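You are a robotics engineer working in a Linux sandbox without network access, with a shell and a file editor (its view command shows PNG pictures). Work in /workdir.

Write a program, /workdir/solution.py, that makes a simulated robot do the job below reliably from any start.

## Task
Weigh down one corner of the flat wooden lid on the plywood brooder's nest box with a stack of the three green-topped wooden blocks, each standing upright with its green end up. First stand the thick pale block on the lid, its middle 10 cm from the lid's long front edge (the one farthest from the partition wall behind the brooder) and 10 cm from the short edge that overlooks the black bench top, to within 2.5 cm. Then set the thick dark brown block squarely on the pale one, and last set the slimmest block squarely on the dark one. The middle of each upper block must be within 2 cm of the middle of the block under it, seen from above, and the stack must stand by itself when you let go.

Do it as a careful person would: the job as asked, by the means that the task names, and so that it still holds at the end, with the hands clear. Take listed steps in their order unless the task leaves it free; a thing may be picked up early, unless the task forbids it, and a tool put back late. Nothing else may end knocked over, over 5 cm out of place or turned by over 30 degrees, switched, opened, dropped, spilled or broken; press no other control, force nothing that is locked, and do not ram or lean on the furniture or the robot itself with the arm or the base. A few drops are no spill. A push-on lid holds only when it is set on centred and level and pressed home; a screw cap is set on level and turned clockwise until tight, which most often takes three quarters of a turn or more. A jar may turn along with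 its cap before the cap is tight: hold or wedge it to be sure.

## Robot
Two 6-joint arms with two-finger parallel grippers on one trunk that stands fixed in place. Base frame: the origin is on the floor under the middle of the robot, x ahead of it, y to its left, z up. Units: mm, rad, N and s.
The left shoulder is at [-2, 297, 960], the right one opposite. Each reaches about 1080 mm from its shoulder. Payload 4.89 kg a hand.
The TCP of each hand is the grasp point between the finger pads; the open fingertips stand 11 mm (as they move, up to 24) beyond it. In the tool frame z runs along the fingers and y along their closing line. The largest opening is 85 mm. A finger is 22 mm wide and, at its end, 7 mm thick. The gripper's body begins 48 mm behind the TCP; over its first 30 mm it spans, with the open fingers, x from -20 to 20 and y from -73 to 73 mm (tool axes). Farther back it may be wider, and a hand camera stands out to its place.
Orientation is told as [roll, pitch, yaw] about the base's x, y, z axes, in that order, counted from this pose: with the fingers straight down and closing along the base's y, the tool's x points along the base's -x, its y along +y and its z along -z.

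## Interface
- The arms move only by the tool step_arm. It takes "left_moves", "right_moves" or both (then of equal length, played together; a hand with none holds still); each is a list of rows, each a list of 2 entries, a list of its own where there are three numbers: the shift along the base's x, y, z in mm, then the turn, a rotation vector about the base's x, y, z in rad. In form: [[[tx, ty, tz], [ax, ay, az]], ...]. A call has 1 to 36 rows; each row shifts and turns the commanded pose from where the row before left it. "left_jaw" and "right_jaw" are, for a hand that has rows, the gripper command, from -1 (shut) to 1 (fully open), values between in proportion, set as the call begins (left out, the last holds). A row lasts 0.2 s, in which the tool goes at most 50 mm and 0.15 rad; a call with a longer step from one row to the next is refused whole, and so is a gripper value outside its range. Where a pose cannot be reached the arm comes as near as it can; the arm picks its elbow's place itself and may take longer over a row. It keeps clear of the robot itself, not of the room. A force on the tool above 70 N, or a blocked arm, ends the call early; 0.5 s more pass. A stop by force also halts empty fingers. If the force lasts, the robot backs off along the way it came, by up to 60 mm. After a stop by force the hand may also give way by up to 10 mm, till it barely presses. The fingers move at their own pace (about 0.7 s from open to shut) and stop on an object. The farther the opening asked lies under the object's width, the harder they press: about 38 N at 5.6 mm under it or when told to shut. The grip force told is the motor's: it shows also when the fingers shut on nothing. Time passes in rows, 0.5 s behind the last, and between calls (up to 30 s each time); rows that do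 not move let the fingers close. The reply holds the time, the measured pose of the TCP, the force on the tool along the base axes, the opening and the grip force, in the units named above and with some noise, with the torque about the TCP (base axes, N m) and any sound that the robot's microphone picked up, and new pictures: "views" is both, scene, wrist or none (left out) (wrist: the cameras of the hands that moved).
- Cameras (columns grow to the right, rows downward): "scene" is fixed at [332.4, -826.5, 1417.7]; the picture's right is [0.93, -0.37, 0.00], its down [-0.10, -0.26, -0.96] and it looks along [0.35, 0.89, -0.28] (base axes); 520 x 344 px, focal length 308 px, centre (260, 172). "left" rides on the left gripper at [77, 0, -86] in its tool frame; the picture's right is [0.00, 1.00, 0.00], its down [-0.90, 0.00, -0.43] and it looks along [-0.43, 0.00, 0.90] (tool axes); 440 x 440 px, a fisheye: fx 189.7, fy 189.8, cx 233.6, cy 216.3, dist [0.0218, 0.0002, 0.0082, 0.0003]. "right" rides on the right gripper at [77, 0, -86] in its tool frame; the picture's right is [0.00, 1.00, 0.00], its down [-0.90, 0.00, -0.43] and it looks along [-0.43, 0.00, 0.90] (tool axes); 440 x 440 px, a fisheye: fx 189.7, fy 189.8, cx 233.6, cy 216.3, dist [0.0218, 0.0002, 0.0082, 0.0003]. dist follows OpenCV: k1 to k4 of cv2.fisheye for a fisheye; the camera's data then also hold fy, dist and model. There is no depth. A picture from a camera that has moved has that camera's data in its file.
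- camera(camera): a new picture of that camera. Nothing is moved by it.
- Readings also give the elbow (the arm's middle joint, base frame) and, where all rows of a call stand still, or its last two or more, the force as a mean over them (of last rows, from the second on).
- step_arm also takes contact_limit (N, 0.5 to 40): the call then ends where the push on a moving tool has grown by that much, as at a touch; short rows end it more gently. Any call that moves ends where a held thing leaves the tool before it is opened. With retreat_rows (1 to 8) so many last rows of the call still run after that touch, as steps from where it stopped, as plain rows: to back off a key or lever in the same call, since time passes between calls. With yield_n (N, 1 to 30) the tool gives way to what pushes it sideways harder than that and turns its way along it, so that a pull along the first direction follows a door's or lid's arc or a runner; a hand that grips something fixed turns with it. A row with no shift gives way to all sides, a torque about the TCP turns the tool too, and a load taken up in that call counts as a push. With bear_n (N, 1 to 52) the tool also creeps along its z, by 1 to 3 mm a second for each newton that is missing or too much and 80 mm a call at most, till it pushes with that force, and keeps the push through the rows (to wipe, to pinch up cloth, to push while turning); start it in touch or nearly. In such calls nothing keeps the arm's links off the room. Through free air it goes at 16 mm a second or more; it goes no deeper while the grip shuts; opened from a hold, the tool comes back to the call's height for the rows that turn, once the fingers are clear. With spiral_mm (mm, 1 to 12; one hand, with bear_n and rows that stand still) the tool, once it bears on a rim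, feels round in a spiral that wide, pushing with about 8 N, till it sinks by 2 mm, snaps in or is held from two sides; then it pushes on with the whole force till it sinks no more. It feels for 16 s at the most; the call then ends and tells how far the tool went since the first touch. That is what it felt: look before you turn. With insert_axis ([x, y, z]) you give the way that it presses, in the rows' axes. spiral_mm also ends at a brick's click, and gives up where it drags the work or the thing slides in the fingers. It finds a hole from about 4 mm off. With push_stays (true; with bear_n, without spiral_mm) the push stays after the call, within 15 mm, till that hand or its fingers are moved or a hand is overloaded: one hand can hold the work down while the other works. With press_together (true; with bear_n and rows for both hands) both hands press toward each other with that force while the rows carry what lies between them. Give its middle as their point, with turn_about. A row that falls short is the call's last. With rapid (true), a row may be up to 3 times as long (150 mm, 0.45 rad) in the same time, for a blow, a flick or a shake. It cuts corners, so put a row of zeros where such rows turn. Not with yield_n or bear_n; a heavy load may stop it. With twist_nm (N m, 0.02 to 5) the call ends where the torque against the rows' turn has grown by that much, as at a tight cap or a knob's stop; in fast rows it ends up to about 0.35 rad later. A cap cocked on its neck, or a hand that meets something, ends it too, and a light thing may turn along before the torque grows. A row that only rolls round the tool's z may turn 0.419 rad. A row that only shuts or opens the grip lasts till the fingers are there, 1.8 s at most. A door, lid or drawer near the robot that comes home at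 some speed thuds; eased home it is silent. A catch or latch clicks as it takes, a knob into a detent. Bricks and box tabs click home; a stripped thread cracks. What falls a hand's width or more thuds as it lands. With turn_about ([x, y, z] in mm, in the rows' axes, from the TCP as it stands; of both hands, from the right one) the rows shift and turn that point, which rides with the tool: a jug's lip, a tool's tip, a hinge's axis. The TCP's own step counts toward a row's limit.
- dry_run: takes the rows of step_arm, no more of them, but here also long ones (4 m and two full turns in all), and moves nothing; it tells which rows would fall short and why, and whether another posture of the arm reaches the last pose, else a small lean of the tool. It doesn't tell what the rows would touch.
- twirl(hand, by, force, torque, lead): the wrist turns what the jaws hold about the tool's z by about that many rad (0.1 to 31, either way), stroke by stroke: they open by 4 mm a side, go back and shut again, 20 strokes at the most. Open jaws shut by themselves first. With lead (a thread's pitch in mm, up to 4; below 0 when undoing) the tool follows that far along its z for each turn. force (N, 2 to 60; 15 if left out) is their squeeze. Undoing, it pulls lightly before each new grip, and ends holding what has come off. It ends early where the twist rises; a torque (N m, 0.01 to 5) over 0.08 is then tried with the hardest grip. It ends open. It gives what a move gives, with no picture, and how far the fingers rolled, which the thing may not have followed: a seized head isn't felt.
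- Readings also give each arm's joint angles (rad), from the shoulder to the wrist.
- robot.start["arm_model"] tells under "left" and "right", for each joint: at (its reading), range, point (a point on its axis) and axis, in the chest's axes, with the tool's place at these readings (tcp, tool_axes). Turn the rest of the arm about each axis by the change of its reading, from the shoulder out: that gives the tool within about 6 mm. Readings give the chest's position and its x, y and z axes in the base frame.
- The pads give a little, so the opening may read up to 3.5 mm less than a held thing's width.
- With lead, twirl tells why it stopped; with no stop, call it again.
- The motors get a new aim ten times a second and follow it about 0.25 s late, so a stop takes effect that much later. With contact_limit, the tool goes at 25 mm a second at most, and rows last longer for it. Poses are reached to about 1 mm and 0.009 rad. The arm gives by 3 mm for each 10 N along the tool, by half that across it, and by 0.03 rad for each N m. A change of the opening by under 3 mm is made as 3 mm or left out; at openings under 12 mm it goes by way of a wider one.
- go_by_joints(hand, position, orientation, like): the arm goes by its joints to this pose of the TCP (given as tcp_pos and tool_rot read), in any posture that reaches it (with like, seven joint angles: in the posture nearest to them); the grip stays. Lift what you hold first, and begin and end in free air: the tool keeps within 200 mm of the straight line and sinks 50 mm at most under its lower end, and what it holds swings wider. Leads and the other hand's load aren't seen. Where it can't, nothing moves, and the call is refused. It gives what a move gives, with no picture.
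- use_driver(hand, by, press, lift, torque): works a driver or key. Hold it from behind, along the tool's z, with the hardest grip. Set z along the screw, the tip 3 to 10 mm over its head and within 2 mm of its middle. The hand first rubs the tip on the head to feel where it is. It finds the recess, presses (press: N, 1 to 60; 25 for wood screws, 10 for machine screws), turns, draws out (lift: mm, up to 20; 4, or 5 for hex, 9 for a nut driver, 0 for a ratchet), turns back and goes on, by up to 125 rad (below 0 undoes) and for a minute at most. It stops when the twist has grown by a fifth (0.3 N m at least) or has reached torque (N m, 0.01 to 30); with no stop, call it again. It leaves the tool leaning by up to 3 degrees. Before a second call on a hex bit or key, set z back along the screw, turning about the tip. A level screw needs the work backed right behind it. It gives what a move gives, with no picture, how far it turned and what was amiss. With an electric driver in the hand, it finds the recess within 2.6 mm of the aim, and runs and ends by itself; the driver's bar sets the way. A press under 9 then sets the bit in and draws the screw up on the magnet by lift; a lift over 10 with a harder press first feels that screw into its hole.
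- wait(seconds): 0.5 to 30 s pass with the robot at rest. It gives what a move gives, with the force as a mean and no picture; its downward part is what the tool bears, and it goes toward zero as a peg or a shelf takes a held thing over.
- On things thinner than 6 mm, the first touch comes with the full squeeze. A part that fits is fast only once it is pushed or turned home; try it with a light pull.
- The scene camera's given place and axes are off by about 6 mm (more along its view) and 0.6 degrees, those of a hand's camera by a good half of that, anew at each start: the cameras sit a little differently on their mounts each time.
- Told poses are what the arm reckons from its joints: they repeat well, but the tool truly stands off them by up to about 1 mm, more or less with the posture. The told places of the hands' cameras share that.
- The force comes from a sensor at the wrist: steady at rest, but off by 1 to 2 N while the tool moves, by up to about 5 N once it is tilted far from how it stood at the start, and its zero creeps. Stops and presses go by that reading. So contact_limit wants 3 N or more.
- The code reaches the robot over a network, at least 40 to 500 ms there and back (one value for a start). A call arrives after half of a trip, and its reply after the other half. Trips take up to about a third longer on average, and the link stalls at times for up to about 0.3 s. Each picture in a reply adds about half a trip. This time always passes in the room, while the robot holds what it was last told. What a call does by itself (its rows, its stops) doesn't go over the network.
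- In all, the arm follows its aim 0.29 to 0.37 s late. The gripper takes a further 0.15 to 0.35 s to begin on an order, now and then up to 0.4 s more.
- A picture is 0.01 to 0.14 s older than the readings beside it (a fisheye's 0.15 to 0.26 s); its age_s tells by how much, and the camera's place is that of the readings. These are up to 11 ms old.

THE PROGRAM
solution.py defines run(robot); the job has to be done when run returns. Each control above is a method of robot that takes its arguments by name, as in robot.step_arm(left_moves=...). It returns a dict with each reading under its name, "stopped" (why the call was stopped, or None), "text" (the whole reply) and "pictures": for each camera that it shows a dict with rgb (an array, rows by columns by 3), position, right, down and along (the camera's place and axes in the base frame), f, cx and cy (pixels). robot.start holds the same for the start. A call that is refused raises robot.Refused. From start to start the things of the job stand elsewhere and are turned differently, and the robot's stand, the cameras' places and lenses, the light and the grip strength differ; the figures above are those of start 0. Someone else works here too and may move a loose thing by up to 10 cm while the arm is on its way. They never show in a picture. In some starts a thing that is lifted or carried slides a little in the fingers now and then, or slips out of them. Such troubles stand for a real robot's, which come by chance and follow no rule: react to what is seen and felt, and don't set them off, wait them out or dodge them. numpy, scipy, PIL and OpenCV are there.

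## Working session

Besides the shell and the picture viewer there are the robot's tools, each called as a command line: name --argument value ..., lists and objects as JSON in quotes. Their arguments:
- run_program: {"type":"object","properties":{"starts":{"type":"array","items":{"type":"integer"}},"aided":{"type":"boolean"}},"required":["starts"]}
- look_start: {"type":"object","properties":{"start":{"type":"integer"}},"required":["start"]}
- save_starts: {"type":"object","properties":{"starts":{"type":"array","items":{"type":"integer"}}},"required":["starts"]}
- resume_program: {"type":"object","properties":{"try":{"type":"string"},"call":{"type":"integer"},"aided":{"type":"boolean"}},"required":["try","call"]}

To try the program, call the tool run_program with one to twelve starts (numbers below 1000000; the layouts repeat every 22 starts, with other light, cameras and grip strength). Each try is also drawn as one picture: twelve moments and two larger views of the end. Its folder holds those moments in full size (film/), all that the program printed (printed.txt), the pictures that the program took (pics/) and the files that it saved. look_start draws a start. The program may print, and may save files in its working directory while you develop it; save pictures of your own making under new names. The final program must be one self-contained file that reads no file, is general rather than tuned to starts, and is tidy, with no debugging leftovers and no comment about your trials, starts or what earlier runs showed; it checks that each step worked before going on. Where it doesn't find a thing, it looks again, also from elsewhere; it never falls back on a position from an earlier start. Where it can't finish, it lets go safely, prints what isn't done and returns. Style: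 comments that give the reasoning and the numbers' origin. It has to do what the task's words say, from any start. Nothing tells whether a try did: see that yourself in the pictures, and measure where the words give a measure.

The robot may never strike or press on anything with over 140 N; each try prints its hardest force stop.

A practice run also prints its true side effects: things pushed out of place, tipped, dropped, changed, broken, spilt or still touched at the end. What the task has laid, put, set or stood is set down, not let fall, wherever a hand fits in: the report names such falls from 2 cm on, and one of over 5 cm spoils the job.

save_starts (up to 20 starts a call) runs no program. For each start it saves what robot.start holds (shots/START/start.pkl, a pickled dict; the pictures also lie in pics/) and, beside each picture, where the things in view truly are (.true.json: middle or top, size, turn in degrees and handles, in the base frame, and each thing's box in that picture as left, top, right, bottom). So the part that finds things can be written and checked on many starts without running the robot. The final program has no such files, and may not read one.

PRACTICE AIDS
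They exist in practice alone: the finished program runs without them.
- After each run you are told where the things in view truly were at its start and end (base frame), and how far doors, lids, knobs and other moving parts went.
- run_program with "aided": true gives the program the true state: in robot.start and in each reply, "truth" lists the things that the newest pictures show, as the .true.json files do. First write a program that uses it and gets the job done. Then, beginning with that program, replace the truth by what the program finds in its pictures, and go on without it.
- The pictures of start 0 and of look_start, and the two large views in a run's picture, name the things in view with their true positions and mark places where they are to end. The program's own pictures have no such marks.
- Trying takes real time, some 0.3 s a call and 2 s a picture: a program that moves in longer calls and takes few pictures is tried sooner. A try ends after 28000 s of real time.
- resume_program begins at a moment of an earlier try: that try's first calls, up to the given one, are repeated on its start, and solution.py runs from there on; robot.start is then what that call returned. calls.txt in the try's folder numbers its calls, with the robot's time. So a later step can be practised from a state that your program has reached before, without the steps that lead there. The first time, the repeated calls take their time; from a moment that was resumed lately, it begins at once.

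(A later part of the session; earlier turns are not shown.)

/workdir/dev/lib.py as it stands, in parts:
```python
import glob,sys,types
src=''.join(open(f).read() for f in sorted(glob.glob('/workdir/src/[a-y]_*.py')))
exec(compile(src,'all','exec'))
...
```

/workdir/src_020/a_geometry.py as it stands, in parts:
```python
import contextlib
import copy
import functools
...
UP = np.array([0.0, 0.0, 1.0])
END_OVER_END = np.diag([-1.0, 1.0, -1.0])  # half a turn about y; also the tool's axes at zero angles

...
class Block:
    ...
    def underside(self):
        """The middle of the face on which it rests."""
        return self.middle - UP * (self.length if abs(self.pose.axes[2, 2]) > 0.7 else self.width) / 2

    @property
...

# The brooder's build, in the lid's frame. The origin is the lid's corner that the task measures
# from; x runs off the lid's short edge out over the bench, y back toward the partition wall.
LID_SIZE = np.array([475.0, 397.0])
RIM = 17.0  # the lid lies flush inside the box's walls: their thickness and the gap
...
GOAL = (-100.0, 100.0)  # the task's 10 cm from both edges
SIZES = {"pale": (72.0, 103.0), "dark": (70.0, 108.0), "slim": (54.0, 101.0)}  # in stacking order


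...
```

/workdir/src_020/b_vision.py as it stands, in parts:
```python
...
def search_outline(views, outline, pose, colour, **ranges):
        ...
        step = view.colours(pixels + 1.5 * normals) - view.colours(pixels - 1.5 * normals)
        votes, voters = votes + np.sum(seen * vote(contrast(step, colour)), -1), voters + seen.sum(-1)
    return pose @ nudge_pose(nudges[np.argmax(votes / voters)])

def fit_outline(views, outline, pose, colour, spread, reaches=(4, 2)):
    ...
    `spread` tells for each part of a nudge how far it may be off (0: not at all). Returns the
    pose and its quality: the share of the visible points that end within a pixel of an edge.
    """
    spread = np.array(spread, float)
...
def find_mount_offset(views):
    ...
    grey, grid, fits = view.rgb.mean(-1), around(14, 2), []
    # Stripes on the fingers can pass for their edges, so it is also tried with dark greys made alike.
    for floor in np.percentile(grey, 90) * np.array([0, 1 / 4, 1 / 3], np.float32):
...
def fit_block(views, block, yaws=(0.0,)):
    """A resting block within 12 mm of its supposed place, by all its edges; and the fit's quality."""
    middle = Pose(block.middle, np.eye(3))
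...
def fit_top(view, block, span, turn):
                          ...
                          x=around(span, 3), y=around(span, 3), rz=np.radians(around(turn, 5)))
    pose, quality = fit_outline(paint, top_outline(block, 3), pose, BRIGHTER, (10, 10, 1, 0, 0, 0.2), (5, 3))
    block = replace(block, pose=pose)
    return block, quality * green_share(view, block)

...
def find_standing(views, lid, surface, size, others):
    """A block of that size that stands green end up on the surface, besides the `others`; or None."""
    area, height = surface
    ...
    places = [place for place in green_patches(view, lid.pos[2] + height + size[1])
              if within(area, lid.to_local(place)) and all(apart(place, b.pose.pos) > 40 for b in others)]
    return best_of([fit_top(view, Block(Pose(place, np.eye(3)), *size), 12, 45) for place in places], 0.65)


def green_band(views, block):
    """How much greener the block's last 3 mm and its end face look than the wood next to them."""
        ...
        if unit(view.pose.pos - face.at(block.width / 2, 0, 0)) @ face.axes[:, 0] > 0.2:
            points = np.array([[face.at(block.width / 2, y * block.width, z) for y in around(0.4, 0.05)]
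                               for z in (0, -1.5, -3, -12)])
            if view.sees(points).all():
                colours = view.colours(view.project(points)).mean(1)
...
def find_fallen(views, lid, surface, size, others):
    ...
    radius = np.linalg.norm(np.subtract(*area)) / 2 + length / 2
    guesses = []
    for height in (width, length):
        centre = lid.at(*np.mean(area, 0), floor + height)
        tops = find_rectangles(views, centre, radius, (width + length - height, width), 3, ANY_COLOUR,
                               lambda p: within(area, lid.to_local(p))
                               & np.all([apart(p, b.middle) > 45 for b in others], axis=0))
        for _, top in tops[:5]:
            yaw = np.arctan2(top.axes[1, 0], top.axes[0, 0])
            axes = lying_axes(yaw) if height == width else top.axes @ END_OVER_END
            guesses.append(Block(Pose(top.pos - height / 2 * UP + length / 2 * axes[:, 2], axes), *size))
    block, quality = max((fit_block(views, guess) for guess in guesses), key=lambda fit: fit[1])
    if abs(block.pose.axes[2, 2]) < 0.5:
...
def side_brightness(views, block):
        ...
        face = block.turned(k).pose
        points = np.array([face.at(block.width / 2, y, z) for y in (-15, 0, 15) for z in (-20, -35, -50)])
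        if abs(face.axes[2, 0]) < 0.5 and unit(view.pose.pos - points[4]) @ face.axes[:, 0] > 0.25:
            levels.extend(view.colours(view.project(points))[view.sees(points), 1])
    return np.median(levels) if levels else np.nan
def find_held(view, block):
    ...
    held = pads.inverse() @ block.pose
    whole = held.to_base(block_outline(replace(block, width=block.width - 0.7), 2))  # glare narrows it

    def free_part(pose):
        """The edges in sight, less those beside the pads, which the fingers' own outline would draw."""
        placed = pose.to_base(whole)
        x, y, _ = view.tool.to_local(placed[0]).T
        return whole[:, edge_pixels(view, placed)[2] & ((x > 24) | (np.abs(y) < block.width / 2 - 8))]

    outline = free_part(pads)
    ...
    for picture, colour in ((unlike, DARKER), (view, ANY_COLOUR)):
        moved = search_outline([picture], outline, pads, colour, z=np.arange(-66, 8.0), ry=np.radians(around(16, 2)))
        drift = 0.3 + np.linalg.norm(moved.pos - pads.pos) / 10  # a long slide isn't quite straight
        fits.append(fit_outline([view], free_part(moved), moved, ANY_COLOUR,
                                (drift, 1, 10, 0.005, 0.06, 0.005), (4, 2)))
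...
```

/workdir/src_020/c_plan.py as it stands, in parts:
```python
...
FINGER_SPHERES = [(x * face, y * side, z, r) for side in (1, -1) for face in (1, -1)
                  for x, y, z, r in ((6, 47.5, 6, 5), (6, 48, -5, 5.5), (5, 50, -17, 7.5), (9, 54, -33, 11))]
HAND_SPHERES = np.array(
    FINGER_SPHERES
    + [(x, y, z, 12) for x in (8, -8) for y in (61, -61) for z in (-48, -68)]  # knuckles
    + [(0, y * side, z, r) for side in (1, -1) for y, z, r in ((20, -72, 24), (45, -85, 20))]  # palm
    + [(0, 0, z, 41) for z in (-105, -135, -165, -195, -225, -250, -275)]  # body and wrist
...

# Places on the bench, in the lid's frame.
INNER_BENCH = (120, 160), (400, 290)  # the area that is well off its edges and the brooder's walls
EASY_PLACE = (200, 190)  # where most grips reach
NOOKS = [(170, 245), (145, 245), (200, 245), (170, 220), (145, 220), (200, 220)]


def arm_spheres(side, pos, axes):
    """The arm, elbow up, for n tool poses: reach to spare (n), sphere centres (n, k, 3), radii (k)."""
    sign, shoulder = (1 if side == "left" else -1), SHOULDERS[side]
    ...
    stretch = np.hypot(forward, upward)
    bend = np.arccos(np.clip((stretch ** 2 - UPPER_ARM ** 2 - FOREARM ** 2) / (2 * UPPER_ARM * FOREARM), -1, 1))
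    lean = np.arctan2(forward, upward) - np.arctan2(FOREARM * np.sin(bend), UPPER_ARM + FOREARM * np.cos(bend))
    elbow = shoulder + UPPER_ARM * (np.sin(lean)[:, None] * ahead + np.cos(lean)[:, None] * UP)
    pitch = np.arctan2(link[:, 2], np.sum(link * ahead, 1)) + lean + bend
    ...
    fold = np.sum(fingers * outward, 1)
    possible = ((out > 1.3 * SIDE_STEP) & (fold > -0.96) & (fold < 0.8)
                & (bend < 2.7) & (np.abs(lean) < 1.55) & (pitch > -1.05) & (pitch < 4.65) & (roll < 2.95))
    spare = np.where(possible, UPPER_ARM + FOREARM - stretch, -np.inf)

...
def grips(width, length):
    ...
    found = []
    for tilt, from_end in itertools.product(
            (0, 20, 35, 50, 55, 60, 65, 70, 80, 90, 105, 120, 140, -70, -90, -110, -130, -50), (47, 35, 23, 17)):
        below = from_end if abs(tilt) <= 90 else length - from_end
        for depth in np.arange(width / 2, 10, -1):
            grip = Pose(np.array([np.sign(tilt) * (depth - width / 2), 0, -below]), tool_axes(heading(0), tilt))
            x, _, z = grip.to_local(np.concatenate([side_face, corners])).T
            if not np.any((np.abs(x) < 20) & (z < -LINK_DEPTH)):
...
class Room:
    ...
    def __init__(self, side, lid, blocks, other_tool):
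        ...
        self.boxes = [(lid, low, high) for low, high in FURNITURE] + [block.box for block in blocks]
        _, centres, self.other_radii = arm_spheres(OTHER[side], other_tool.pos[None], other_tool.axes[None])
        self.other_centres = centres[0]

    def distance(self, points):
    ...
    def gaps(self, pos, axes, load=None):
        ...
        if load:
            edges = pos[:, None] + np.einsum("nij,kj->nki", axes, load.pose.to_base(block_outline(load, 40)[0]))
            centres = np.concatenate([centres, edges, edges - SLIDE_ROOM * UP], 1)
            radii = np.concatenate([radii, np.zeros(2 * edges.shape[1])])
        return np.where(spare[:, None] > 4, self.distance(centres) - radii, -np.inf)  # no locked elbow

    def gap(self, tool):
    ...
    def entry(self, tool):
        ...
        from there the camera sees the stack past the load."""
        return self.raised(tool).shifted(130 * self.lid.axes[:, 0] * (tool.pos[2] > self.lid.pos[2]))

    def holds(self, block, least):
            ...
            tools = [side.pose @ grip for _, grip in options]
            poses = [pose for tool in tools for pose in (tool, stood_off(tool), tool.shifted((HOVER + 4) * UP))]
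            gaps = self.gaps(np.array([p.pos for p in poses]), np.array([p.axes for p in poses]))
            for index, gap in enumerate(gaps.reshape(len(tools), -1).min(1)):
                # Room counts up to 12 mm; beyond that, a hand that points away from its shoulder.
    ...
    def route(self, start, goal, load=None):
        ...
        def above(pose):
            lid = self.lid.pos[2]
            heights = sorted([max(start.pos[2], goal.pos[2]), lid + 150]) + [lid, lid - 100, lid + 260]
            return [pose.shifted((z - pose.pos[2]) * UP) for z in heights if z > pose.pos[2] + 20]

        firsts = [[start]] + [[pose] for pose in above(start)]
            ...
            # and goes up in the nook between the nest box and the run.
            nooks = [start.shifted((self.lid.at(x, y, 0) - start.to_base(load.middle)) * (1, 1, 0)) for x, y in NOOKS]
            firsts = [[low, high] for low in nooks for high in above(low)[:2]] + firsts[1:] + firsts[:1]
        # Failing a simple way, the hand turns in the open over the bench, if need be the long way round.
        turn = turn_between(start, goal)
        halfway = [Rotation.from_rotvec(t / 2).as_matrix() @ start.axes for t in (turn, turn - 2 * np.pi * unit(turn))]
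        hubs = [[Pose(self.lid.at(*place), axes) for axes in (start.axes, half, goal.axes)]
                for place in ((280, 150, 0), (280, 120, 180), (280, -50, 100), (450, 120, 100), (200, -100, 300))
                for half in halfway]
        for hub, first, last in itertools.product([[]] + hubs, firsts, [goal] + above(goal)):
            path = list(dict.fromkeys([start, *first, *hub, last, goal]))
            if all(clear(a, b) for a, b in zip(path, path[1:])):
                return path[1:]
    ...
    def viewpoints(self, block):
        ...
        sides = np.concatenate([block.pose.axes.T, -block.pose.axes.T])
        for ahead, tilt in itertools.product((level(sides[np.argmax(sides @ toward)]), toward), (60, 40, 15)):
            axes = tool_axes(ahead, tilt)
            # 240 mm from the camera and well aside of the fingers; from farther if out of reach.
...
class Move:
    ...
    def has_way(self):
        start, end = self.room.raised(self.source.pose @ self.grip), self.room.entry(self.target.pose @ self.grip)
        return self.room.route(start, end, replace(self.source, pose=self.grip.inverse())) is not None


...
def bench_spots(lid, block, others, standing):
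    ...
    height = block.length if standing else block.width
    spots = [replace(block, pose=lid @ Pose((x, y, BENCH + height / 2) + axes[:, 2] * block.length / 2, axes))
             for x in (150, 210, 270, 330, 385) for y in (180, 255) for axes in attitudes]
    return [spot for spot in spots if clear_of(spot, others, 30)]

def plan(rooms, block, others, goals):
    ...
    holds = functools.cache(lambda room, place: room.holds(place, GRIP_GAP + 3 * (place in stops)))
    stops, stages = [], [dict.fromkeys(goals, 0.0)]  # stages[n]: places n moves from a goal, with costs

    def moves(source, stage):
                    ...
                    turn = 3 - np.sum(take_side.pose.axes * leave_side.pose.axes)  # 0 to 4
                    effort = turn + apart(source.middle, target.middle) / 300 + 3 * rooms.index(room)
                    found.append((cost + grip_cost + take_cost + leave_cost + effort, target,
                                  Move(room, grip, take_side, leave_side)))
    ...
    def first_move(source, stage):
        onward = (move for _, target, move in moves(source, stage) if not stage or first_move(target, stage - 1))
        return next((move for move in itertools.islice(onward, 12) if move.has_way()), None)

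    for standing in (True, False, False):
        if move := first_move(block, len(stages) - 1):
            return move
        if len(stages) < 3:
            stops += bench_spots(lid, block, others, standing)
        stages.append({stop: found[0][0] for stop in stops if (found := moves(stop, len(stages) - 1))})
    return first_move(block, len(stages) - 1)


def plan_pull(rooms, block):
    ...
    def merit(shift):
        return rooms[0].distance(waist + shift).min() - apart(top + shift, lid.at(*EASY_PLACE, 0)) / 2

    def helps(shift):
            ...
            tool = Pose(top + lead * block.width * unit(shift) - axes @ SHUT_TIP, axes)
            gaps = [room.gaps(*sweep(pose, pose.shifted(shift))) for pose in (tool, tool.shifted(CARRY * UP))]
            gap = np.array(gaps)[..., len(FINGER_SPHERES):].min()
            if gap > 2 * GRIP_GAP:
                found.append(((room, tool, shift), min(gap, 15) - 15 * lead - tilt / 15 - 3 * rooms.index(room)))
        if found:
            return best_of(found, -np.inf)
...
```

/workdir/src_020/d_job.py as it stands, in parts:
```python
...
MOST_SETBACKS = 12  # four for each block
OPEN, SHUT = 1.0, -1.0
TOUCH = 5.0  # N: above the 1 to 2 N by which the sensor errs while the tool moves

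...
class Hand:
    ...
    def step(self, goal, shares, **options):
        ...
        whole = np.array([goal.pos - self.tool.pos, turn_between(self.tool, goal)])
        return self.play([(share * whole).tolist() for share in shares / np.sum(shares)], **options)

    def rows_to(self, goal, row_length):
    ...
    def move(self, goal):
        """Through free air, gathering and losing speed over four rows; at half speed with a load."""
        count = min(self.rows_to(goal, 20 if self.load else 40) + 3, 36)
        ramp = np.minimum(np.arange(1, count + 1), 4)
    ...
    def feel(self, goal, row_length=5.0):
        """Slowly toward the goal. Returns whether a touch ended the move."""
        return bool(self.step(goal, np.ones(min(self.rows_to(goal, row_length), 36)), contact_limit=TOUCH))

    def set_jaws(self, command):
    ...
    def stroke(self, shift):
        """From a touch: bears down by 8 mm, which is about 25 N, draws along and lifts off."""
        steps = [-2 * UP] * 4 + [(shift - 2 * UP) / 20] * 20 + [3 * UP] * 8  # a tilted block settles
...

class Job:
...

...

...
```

```bash
cd /workdir && sleep 45; cat > /tmp/tidy.py <<'E'
def sub(f,*pairs):
    f='/workdir/src/'+f;s=open(f).read()
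    for a,b in zip(pairs[::2],pairs[1::2]):
        assert s.count(a)==1,(f,a,s.count(a));s=s.replace(a,b)
    open(f,'w').write(s)
sub('a_geometry.py',
'import contextlib\n','''"""Stacks the pale, the dark and the slim block on the corner of the nest box's lid.

The hand cameras find the lid and the blocks by their outlines. Only the sizes and colours of things
are known beforehand; every place is reckoned from the lid as it is found. Each block is measured
from close by, gripped from the side, watched in the fingers on its way, lowered till it touches,
and measured again where it stands. The next step is always chosen from what was last seen, so a
block that was moved, has slid or has fallen is looked for, stood up if need be, and taken again.
"""

import contextlib
''',
"  # half a turn about y; also the tool's axes at zero angles","  # half a turn about y: the tool's axes at zero angles",
'''        return self.middle - UP * (self.length if abs(self.pose.axes[2, 2]) > 0.7 else self.width) / 2
''','''        on_end = abs(self.pose.axes[2, 2]) > 0.7
        return self.middle - UP * (self.length if on_end else self.width) / 2
''',
'''SIZES = {"pale": (72.0, 103.0), "dark": (70.0, 108.0), "slim": (54.0, 101.0)}  # in stacking order
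''','''# The blocks' widths and lengths, in stacking order.
SIZES = {"pale": (72.0, 103.0), "dark": (70.0, 108.0), "slim": (54.0, 101.0)}
''')
sub('b_vision.py',
'''        votes, voters = votes + np.sum(seen * vote(contrast(step, colour)), -1), voters + seen.sum(-1)
''','''        votes = votes + np.sum(seen * vote(contrast(step, colour)), -1)
        voters = voters + seen.sum(-1)
''',
"# Stripes on the fingers can pass for their edges, so it is also tried with dark greys made alike.",
"# Stripes on the fingers can pass for their edges; with the dark greys made alike, they vanish.",
'''"""A resting block within 12 mm of its supposed place, by all its edges; and the fit's quality."""''',
'''"""A resting block within 12 mm of its supposed place, by all its edges; and the quality."""''',
'''    pose, quality = fit_outline(paint, top_outline(block, 3), pose, BRIGHTER, (10, 10, 1, 0, 0, 0.2), (5, 3))
''','''    pose, quality = fit_outline(paint, top_outline(block, 3), pose, BRIGHTER,
                                (10, 10, 1, 0, 0, 0.2), (5, 3))
''',
'''"""A block of that size that stands green end up on the surface, besides the `others`; or None."""''',
'''"""A block of that size standing green end up on the surface, besides the `others`; or None."""''',
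'''              if within(area, lid.to_local(place)) and all(apart(place, b.pose.pos) > 40 for b in others)]
    return best_of([fit_top(view, Block(Pose(place, np.eye(3)), *size), 12, 45) for place in places], 0.65)
''','''              if within(area, lid.to_local(place))
              and all(apart(place, other.pose.pos) > 40 for other in others)]
    fits = [fit_top(view, Block(Pose(place, np.eye(3)), *size), 12, 45) for place in places]
    return best_of(fits, 0.65)
''',
'''    guesses = []
    for height in (width, length):
        centre = lid.at(*np.mean(area, 0), floor + height)
        tops = find_rectangles(views, centre, radius, (width + length - height, width), 3, ANY_COLOUR,
                               lambda p: within(area, lid.to_local(p))
                               & np.all([apart(p, b.middle) > 45 for b in others], axis=0))
''','''
    def vacant(points):
        aside = np.all([apart(points, other.middle) > 45 for other in others], axis=0)
        return within(area, lid.to_local(points)) & aside

    guesses = []
    for height, top_size in ((width, (length, width)), (length, (width, width))):
        centre = lid.at(*np.mean(area, 0), floor + height)
        tops = find_rectangles(views, centre, radius, top_size, 3, ANY_COLOUR, vacant)
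''',
'''            guesses.append(Block(Pose(top.pos - height / 2 * UP + length / 2 * axes[:, 2], axes), *size))
''','''            green_end = top.pos - height / 2 * UP + length / 2 * axes[:, 2]
            guesses.append(Block(Pose(green_end, axes), *size))
''',
'''            points = np.array([[face.at(block.width / 2, y * block.width, z) for y in around(0.4, 0.05)]
                               for z in (0, -1.5, -3, -12)])
''','''            points = np.array([[face.at(block.width / 2, y * block.width, z)
                                for y in around(0.4, 0.05)] for z in (0, -1.5, -3, -12)])
''',
'''        points = np.array([face.at(block.width / 2, y, z) for y in (-15, 0, 15) for z in (-20, -35, -50)])
''','''        points = np.array([face.at(block.width / 2, y, z)
                           for y in (-15, 0, 15) for z in (-20, -35, -50)])
''',
'''    whole = held.to_base(block_outline(replace(block, width=block.width - 0.7), 2))  # glare narrows it
''','''    as_seen = replace(block, width=block.width - 0.7)  # glare narrows it
    whole = held.to_base(block_outline(as_seen, 2))
''',
'''"""The edges in sight, less those beside the pads, which the fingers' own outline would draw."""''',
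'''"""The edges in sight, less those beside the pads, where the fingers' own would mislead."""''',
'''        return whole[:, edge_pixels(view, placed)[2] & ((x > 24) | (np.abs(y) < block.width / 2 - 8))]
''','''        free = (x > 24) | (np.abs(y) < block.width / 2 - 8)
        return whole[:, edge_pixels(view, placed)[2] & free]
''',
'''        moved = search_outline([picture], outline, pads, colour, z=np.arange(-66, 8.0), ry=np.radians(around(16, 2)))
''','''        moved = search_outline([picture], outline, pads, colour,
                               z=np.arange(-66, 8.0), ry=np.radians(around(16, 2)))
''')
sub('c_plan.py',
'''                  for x, y, z, r in ((6, 47.5, 6, 5), (6, 48, -5, 5.5), (5, 50, -17, 7.5), (9, 54, -33, 11))]
''','''                  for x, y, z, r in ((6, 47.5, 6, 5), (6, 48, -5, 5.5),
                                     (5, 50, -17, 7.5), (9, 54, -33, 11))]
''',
"    + [(0, y * side, z, r) for side in (1, -1) for y, z, r in ((20, -72, 24), (45, -85, 20))]  # palm",
"    + [(0, y * s, z, r) for s in (1, -1) for y, z, r in ((20, -72, 24), (45, -85, 20))]  # palm",
'''"""The arm, elbow up, for n tool poses: reach to spare (n), sphere centres (n, k, 3), radii (k)."""''',
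'''"""The arm, elbow up, at n tool poses: reach to spare (n), centres (n, k, 3) and radii (k)."""''',
'''    bend = np.arccos(np.clip((stretch ** 2 - UPPER_ARM ** 2 - FOREARM ** 2) / (2 * UPPER_ARM * FOREARM), -1, 1))
    lean = np.arctan2(forward, upward) - np.arctan2(FOREARM * np.sin(bend), UPPER_ARM + FOREARM * np.cos(bend))
''','''    cos_bend = (stretch ** 2 - UPPER_ARM ** 2 - FOREARM ** 2) / (2 * UPPER_ARM * FOREARM)
    bend = np.arccos(np.clip(cos_bend, -1, 1))
    lean = (np.arctan2(forward, upward)
            - np.arctan2(FOREARM * np.sin(bend), UPPER_ARM + FOREARM * np.cos(bend)))
''',
'''    possible = ((out > 1.3 * SIDE_STEP) & (fold > -0.96) & (fold < 0.8)
                & (bend < 2.7) & (np.abs(lean) < 1.55) & (pitch > -1.05) & (pitch < 4.65) & (roll < 2.95))
''','''    possible = ((out > 1.3 * SIDE_STEP) & (fold > -0.96) & (fold < 0.8) & (bend < 2.7)
                & (np.abs(lean) < 1.55) & (pitch > -1.05) & (pitch < 4.65) & (roll < 2.95))
''',
'''    for tilt, from_end in itertools.product(
            (0, 20, 35, 50, 55, 60, 65, 70, 80, 90, 105, 120, 140, -70, -90, -110, -130, -50), (47, 35, 23, 17)):
''','''    tilts = (0, 20, 35, 50, 55, 60, 65, 70, 80, 90, 105, 120, 140, -70, -90, -110, -130, -50)
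    for tilt, from_end in itertools.product(tilts, (47, 35, 23, 17)):
''',
'''            grip = Pose(np.array([np.sign(tilt) * (depth - width / 2), 0, -below]), tool_axes(heading(0), tilt))
''','''            pads = np.array([np.sign(tilt) * (depth - width / 2), 0, -below])
            grip = Pose(pads, tool_axes(heading(0), tilt))
''',
'''        _, centres, self.other_radii = arm_spheres(OTHER[side], other_tool.pos[None], other_tool.axes[None])
        self.other_centres = centres[0]
''','''        _, centres, radii = arm_spheres(OTHER[side], other_tool.pos[None], other_tool.axes[None])
        self.other_centres, self.other_radii = centres[0], radii
''',
'''            edges = pos[:, None] + np.einsum("nij,kj->nki", axes, load.pose.to_base(block_outline(load, 40)[0]))
''','''            held = load.pose.to_base(block_outline(load, 40)[0])
            edges = pos[:, None] + np.einsum("nij,kj->nki", axes, held)
''',
'''        return np.where(spare[:, None] > 4, self.distance(centres) - radii, -np.inf)  # no locked elbow
''','''        reached = spare[:, None] > 4  # short of a locked elbow
        return np.where(reached, self.distance(centres) - radii, -np.inf)
''',
'''        return self.raised(tool).shifted(130 * self.lid.axes[:, 0] * (tool.pos[2] > self.lid.pos[2]))
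''','''        short = 130 if tool.pos[2] > self.lid.pos[2] else 0
        return self.raised(tool).shifted(short * self.lid.axes[:, 0])
''',
'''            poses = [pose for tool in tools for pose in (tool, stood_off(tool), tool.shifted((HOVER + 4) * UP))]
''','''            poses = [pose for tool in tools
                     for pose in (tool, stood_off(tool), tool.shifted((HOVER + 4) * UP))]
''',
'''            heights = sorted([max(start.pos[2], goal.pos[2]), lid + 150]) + [lid, lid - 100, lid + 260]
''','''            heights = sorted([max(start.pos[2], goal.pos[2]), lid + 150])
            heights += [lid, lid - 100, lid + 260]
''',
'''            nooks = [start.shifted((self.lid.at(x, y, 0) - start.to_base(load.middle)) * (1, 1, 0)) for x, y in NOOKS]
            firsts = [[low, high] for low in nooks for high in above(low)[:2]] + firsts[1:] + firsts[:1]
        # Failing a simple way, the hand turns in the open over the bench, if need be the long way round.
        turn = turn_between(start, goal)
        halfway = [Rotation.from_rotvec(t / 2).as_matrix() @ start.axes for t in (turn, turn - 2 * np.pi * unit(turn))]
        hubs = [[Pose(self.lid.at(*place), axes) for axes in (start.axes, half, goal.axes)]
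                for place in ((280, 150, 0), (280, 120, 180), (280, -50, 100), (450, 120, 100), (200, -100, 300))
                for half in halfway]
''','''            nooks = [start.shifted((self.lid.at(x, y, 0) - start.to_base(load.middle)) * (1, 1, 0))
                     for x, y in NOOKS]
            by_nook = [[low, high] for low in nooks for high in above(low)[:2]]
            firsts = by_nook + firsts[1:] + firsts[:1]
        # Failing a simple way, the hand turns in the open, if need be the long way round.
        turn = turn_between(start, goal)
        halfway = [Rotation.from_rotvec(whole / 2).as_matrix() @ start.axes
                   for whole in (turn, turn - 2 * np.pi * unit(turn))]
        hubs = [[Pose(self.lid.at(*place), axes) for axes in (start.axes, half, goal.axes)]
                for place in OPEN_AIR for half in halfway]
''',
'''# Places on the bench, in the lid's frame.''','''# Places on and over the bench, in the lid's frame.''',
'''(145, 220), (200, 220)]
''','''(145, 220), (200, 220)]
OPEN_AIR = [(280, 150, 0), (280, 120, 180), (280, -50, 100), (450, 120, 100), (200, -100, 300)]
''',
'''        for ahead, tilt in itertools.product((level(sides[np.argmax(sides @ toward)]), toward), (60, 40, 15)):
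''','''        square_on = level(sides[np.argmax(sides @ toward)])
        for ahead, tilt in itertools.product((square_on, toward), (60, 40, 15)):
''',
'''        start, end = self.room.raised(self.source.pose @ self.grip), self.room.entry(self.target.pose @ self.grip)
        return self.room.route(start, end, replace(self.source, pose=self.grip.inverse())) is not None
''','''        lifted = self.room.raised(self.source.pose @ self.grip)
        entry = self.room.entry(self.target.pose @ self.grip)
        load = replace(self.source, pose=self.grip.inverse())
        return self.room.route(lifted, entry, load) is not None
''',
'''    spots = [replace(block, pose=lid @ Pose((x, y, BENCH + height / 2) + axes[:, 2] * block.length / 2, axes))
             for x in (150, 210, 270, 330, 385) for y in (180, 255) for axes in attitudes]
''','''    middles = [(x, y, BENCH + height / 2) for x in (150, 210, 270, 330, 385) for y in (180, 255)]
    spots = [replace(block, pose=lid @ Pose(middle + axes[:, 2] * block.length / 2, axes))
             for middle in middles for axes in attitudes]
''',
'''    stops, stages = [], [dict.fromkeys(goals, 0.0)]  # stages[n]: places n moves from a goal, with costs
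''','''    stops = []
    stages = [dict.fromkeys(goals, 0.0)]  # stages[n]: the places n moves from a goal, with costs
''',
'''                    effort = turn + apart(source.middle, target.middle) / 300 + 3 * rooms.index(room)
''','''                    way = apart(source.middle, target.middle)
                    effort = turn + way / 300 + 3 * rooms.index(room)  # the first arm is at hand
''',
'''        onward = (move for _, target, move in moves(source, stage) if not stage or first_move(target, stage - 1))
''','''        onward = (move for _, target, move in moves(source, stage)
                  if not stage or first_move(target, stage - 1))
''',
'''    for standing in (True, False, False):
        if move := first_move(block, len(stages) - 1):
            return move
        if len(stages) < 3:
            stops += bench_spots(lid, block, others, standing)
        stages.append({stop: found[0][0] for stop in stops if (found := moves(stop, len(stages) - 1))})
    return first_move(block, len(stages) - 1)
''','''    for stage in range(3):
        if move := first_move(block, stage):
            return move
        if stage < 2:
            stops += bench_spots(lid, block, others, standing=stage == 0)
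        stages.append({stop: found[0][0] for stop in stops if (found := moves(stop, stage))})
    return first_move(block, 3)
''',
'''        return rooms[0].distance(waist + shift).min() - apart(top + shift, lid.at(*EASY_PLACE, 0)) / 2
''','''        room_round_it = rooms[0].distance(waist + shift).min()
        return room_round_it - apart(top + shift, lid.at(*EASY_PLACE, 0)) / 2
''',
'''            gaps = [room.gaps(*sweep(pose, pose.shifted(shift))) for pose in (tool, tool.shifted(CARRY * UP))]
''','''            gaps = [room.gaps(*sweep(pose, pose.shifted(shift)))
                    for pose in (tool, tool.shifted(CARRY * UP))]
''',
'''                found.append(((room, tool, shift), min(gap, 15) - 15 * lead - tilt / 15 - 3 * rooms.index(room)))
''','''                worth = min(gap, 15) - 15 * lead - tilt / 15 - 3 * rooms.index(room)
                found.append(((room, tool, shift), worth))
''')
sub('d_job.py',
'''        return self.play([(share * whole).tolist() for share in shares / np.sum(shares)], **options)
''','''        return self.play([(share * whole).tolist() for share in shares / np.sum(shares)], **options)
''',
'''"""Through free air, gathering and losing speed over four rows; at half speed with a load."""''',
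'''"""Through free air, gathering and losing speed over four rows; slower with a load."""''',
'''        return bool(self.step(goal, np.ones(min(self.rows_to(goal, row_length), 36)), contact_limit=TOUCH))
''','''        count = min(self.rows_to(goal, row_length), MOST_ROWS)
        return bool(self.step(goal, np.ones(count), contact_limit=TOUCH))
''',
"else 40) + 3, 36)","else 40) + 3, MOST_ROWS)",
"OPEN, SHUT = 1.0, -1.0\n","MOST_ROWS = 36  # what one call takes\nOPEN, SHUT = 1.0, -1.0\n",
'''        steps = [-2 * UP] * 4 + [(shift - 2 * UP) / 20] * 20 + [3 * UP] * 8  # a tilted block settles
''','''        way = shift - 2 * UP  # a block that lay askew settles as it comes free
        steps = [-2 * UP] * 4 + [way / 20] * 20 + [3 * UP] * 8
''',
'''        for hand, lookout in ((left, CORNER_LOOKOUT), (right, PARK["right"]), (left, BENCH_LOOKOUTS[0])):
''','''        closer = (left, CORNER_LOOKOUT), (right, PARK["right"]), (left, BENCH_LOOKOUTS[0])
        for hand, lookout in closer:
''',
"# Higher than the hands start, so over all furniture, and looking in from both sides.",
"# Above the hands' resting height, so over all furniture, looking in from both sides.",
'''"""Measures a block from close by. If two looks don't show it there, it counts as missing."""''',
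'''"""Measures a block from close by. If two looks don't show it there, it is missing."""''',
'''"""Looks for the missing blocks, from one lookout after another, on the bench and the lid."""''',
'''"""Looks for the missing blocks from one lookout after another, on bench and lid."""''',
'''                    known = [block for other, block in self.blocks.items() if other not in self.missing]
                    if name in self.missing and (found := find(views, self.lid, surface, SIZES[name], known)):
''','''                    if name not in self.missing:
                        continue
                    known = [self.blocks[other] for other in self.blocks.keys() - self.missing]
                    if found := find(views, self.lid, surface, SIZES[name], known):
''',
'''        """Finds all blocks afresh. One that bears another hides its top, but that one vouches for it."""
        tops = []
        for name in sorted(self.blocks.keys() - self.missing, key=lambda name: -self.blocks[name].middle[2]):
''','''        """Finds all blocks afresh. One that stands on another vouches for the one it hides."""
        tops, known = [], self.blocks.keys() - self.missing
        for name in sorted(known, key=lambda name: -self.blocks[name].middle[2]):
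''',
'''"""A glance has missed a block. That calls for a proper look, but only once for each sight."""''',
'''"""A glance has missed a block. That calls for a proper look, once for each sight."""''',
'''        if not (within(INNER_BENCH, self.lid.to_local(spot.middle)) and clear_of(spot, self.others(name), 15)
''','''        if not (within(INNER_BENCH, self.lid.to_local(spot.middle))
                and clear_of(spot, self.others(name), 15)
''',
'''        self.blocks[name] = self.blocks[name].shifted(shift - 5 * unit(shift))  # the arm gives by 5 mm
''','''        drawn = shift - 5 * unit(shift)  # the arm gives by 5 mm
        self.blocks[name] = self.blocks[name].shifted(drawn)
''',
'''"""The blocks that aren't yet stacked, in their order, and where the first of them belongs."""''',
'''"""The blocks that aren't yet stacked, in order, and where the first of them belongs."""''',
'''            # Of the task's 25 and 20 mm, 8 are left for the pictures' error; squarely is 10 degrees.
            near = np.linalg.norm(block.pose.pos - goal.pose.pos) < (17 if todo[0] == "pale" else 12)
            square = todo[0] == "pale" or np.abs(block.pose.axes[:, 0] @ base.axes).max() > np.cos(np.radians(10))
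            if not (block.upright and near and square):
''','''            lowest = base is self.site
            # Of the task's 25 and 20 mm, 8 are left for the pictures' error.
            near = np.linalg.norm(block.pose.pos - goal.pose.pos) < (17 if lowest else 12)
            square = np.abs(block.pose.axes[:, 0] @ base.axes).max() > np.cos(np.radians(10))
            if not (block.upright and near and (lowest or square)):
''',
'''"""Does one move that brings the block nearer to one of the goals. Returns False if none does."""''',
'''"""Brings the block one move nearer to one of the goals. Returns False if no move does."""''',
'''        rooms = [Room(side, self.lid, self.others(name), self.lookout(*PARK[OTHER[side]])) for side in self.hands]
''','''        rooms = [Room(side, self.lid, self.others(name), self.lookout(*PARK[OTHER[side]]))
                 for side in self.hands]
''',
'''        if strays and strays != todo[:1]:  # what is on the lid out of turn goes back, from the top down
''','''        if strays and strays != todo[:1]:
            # What is on the lid out of turn goes back to the bench, from the top down.
''',
'''        else:  # if the next block can't be moved, a neighbour within the hand's length may hem it in
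            errands = [(todo[0], [goal])] + [
                (name, [spot for spot in spots(name) if distance(spot) > distance(self.blocks[name]) + 25])
                for name in todo[1:] if distance(self.blocks[name]) < HAND]
''','''        else:
            errands = [(todo[0], [goal])]
            # If the next block can't be moved, a neighbour within the hand's length may hem it in.
            for name in todo[1:]:
                if (now := distance(self.blocks[name])) < HAND:
                    errands.append((name, [s for s in spots(name) if distance(s) > now + 25]))
''')
E
python3 /tmp/tidy.py && awk 'length>100 {print FILENAME":"FNR":"length}' src/*.py; cat /tmp/t11_before.txt | cut -c1-200
```

```text
src/a_geometry.py:121:101
src/d_job.py:427:105
0  0.18 111 B111111 6:113[ 145  220]1:6 l t60 up60 1| 6:113[ 170  245]1:4 l t60 up60 1| L1111 6:113[ 200  245]1:2 l t60 up60 1| 0.9
1  -0.00 111 B111111 6:113[ 145  245]1:6 l t60 up60 1| 6:113[ 170  245]1:4 l t60 up60 1| L1111 6:113[ 170  245]1:2 l t60 up60 1| 0.7
2  0.18 111 B111111 6:113[ 145  245]1:6 l t60 up60 1| 6:113[ 170  245]1:4 l t60 up60 1| L1111 6:113[ 170  245]1:2 l t60 up60 1| 0.7
3  -0.00 111 B111111 6:113[ 145  245]1:6 l t60 up60 1| 6:113[ 170  245]1:4 l t60 up60 1| L1111 6:113[ 200  245]1:2 l t60 up60 1| 0.7
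4  -0.00 111 B111111 6:113[ 145  220]1:6 l t60 up60 1| 6:113[ 200  245]1:4 l t60 up60 1| L1111 6:113[ 170  220]1:2 l t60 up60 1| 0.8
5  0.35 111 B111111 6:113[ 145  245]1:6 l t60 up60 1| 6:113[ 170  245]1:4 l t60 up60 1| L1111 6:113[ 200  245]1:2 l t60 up48 1| 0.8
6  -0.00 111 B111111 6:113[ 145  220]1:6 l t60 up60 1| 6:113[ 170  245]1:4 l t60 up60 1| L1111 6:113[ 200  245]1:2 l t60 up60 1| 0.8
7  -0.00 111 B111111 6:113[ 145  245]1:6 l t60 up60 1| 6:113[ 170  245]1:4 l t60 up60 1| L1111 6:113[ 200  245]1:2 l t60 up60 1| 0.8
8  -0.00 111 B111111 6:113[ 145  220]1:6 l t60 up60 1| 6:113[ 200  245]1:4 l t60 up60 1| L1111 6:113[ 170  220]1:2 l t60 up60 1| 0.8
9  -0.00 111 B111111 6:113[ 145  245]1:6 l t60 up60 1| 6:113[ 170  245]1:4 l t60 up60 1| L1111 6:113[ 170  245]1:2 l t60 up60 1| 0.8
10 -0.00 111 B111111 6:113[ 145  245]1:6 l t60 up60 1| 6:113[ 170  245]1:4 l t60 up60 1| L1111 6:113[ 170  245]1:3 l t60 up60 1| 0.8
11 -0.00 111 B111111 6:113[ 145  220]1:6 l t60 up60 1| 6:113[ 200  245]1:4 l t60 up60 1| L1111 6:113[ 200  245]1:2 l t60 up60 1| 0.8
12 0.35 111 B111111 6:113[ 145  220]1:5 l t60 up60 1| 6:113[ 200  245]1:4 l t60 up60 1| LX111 6:113[ 170  220]1:2 l t60 up48 1| 0.8
13 -0.00 111 B111111 6:113[ 145  220]1:6 l t60 up60 1| 6:113[ 170  245]1:4 l t60 up60 1| L1111 6:113[ 200  245]1:2 l t60 up60 1| 0.7
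14 -0.00 111 B111111 6:113[ 145  220]1:6 l t60 up60 1| 6:113[ 170  220]1:4 l t60 up60 1| L1111 6:113[ 170  220]1:2 l t60 up60 1| 0.8
15 -0.00 111 B111111 6:113[ 145  245]1:6 l t60 up60 1| 6:113[ 170  245]1:4 l t60 up60 1| L1111 6:113[ 170  245]1:2 l t60 up60 1| 0.7
16 -0.00 111 B111111 6:113[ 145  220]1:6 l t60 up60 1| 6:113[ 170  245]1:4 l t60 up60 1| L1111 6:113[ 200  245]1:2 l t60 up60 1| 0.8
17 -0.00 111 B111111 6:113[ 145  220]1:6 l t60 up60 1| 6:113[ 200  245]1:4 l t60 up60 1| L1111 6:113[ 170  220]1:2 l t60 up60 1| 0.8
18 -0.00 111 B111111 6:113[ 145  245]1:6 l t60 up60 1| 6:113[ 170  245]1:4 l t60 up60 1| L1111 6:113[ 170  245]1:2 l t60 up60 1| 0.7
19 0.35 111 B111111 6:113[ 145  245]1:6 l t60 up60 1| 6:113[ 170  245]1:4 l t60 up60 1| L1111 6:113[ 170  245]1:2 l t60 up45 1| 0.7
20 0.18 111 B111111 6:113[ 145  245]1:6 l t60 up60 1| 6:113[ 170  245]1:4 l t60 up60 1| L1111 6:113[ 170  245]1:2 l t60 up60 1| 0.7
21 -0.00 111 B111111 6:113[ 145  245]1:6 l t60 up60 1| 6:113[ 170  245]1:4 l t60 up60 1| L1111 6:113[ 170  245]1:2 l t60 up60 1| 0.7
```

```bash
cd /workdir && cat > /tmp/tidy2.py <<'E'
exec(open('/tmp/tidy.py').read().split("sub('a_geometry.py'")[0])
sub('a_geometry.py','''# The brooder's build, in the lid's frame. The origin is the lid's corner that the task measures
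# from; x runs off the lid's short edge out over the bench, y back toward the partition wall.
''','''# The brooder's measured build, in the lid's frame. The origin is the corner that the task measures
# from; x runs off the lid's short edge out over the bench, y back toward the partition wall.
''')
sub('b_vision.py','''    pose and its quality: the share of the visible points that end within a pixel of an edge.
''','''    pose and its quality: the share of the visible points that end within a pixel of an edge. In
    wood grain and clutter up to 0.4 of them do by chance; the least qualities below go by that.
''')
sub('d_job.py','''        todo = list(SIZES) if len(job.blocks) < len(SIZES) else job.next_goal()[0] or sorted(job.missing)
        print(f"Not done ({why}). Still to be stacked: {', '.join(todo)}.")
''','''        print(f"Not done ({why}). Blocks still to be stacked: {', '.join(job.unstacked())}.")
''','''    def bring(self, name, goals):
''','''    def unstacked(self):
        todo = self.next_goal()[0] if len(self.blocks) == len(SIZES) else SIZES
        return [name for name in SIZES if name in todo or name in self.missing]

    def bring(self, name, goals):
''')
E
python3 /tmp/tidy2.py; sed -n 121p src/a_geometry.py; sed -i '121s/.*/RIM = 17.0  # the lid lies flush inside the box: the thickness of its walls and the gap/' /dev/null 2>/dev/null; awk 'length>100 {print FILENAME":"FNR":"$0}' src/*.py
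```

```text
        return Block(self.pose.shifted((length - self.length) * self.pose.axes[:, 2]), width, length)
src/a_geometry.py:121:        return Block(self.pose.shifted((length - self.length) * self.pose.axes[:, 2]), width, length)
```

```bash
cd /workdir && ls -l /dev/null && cat > /tmp/tidy3.py <<'E'
exec(open('/tmp/tidy.py').read().split("sub('a_geometry.py'")[0])
sub('a_geometry.py','''        return Block(self.pose.shifted((length - self.length) * self.pose.axes[:, 2]), width, length)
''','''        return Block(Pose(self.pose.at(0, 0, length - self.length), self.pose.axes), width, length)
''')
E
python3 /tmp/tidy3.py; cd dev; export OMP_NUM_THREADS=1 OPENBLAS_NUM_THREADS=1; (python3 t22.py 77 150 > /tmp/t22.txt 2>&1 &) ; python3 t11.py > /tmp/t11_after.txt 2>&1; diff <(sed 's/|[^|]*$//' /tmp/t11_before.txt) <(sed 's/|[^|]*$//' /tmp/t11_after.txt) && echo same; sleep 150; cut -d' ' -f1 /tmp/t22.txt | sort | uniq -c; grep -v '^ok' /tmp/t22.txt; cd ..; ./build.sh dev/wrap.py
```

```text
crw-rw-rw- 1 root root 1, 3 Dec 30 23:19 /dev/null
same
     22 ok
1433 solution.py
```

```bash
cd /workdir && ./build.sh && grep -n -i -E "truth|pickle|open\(|dlog|trial|earlier run" solution.py; cp solution.py /tmp/sol_021.py
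```

```text
1373 solution.py
```

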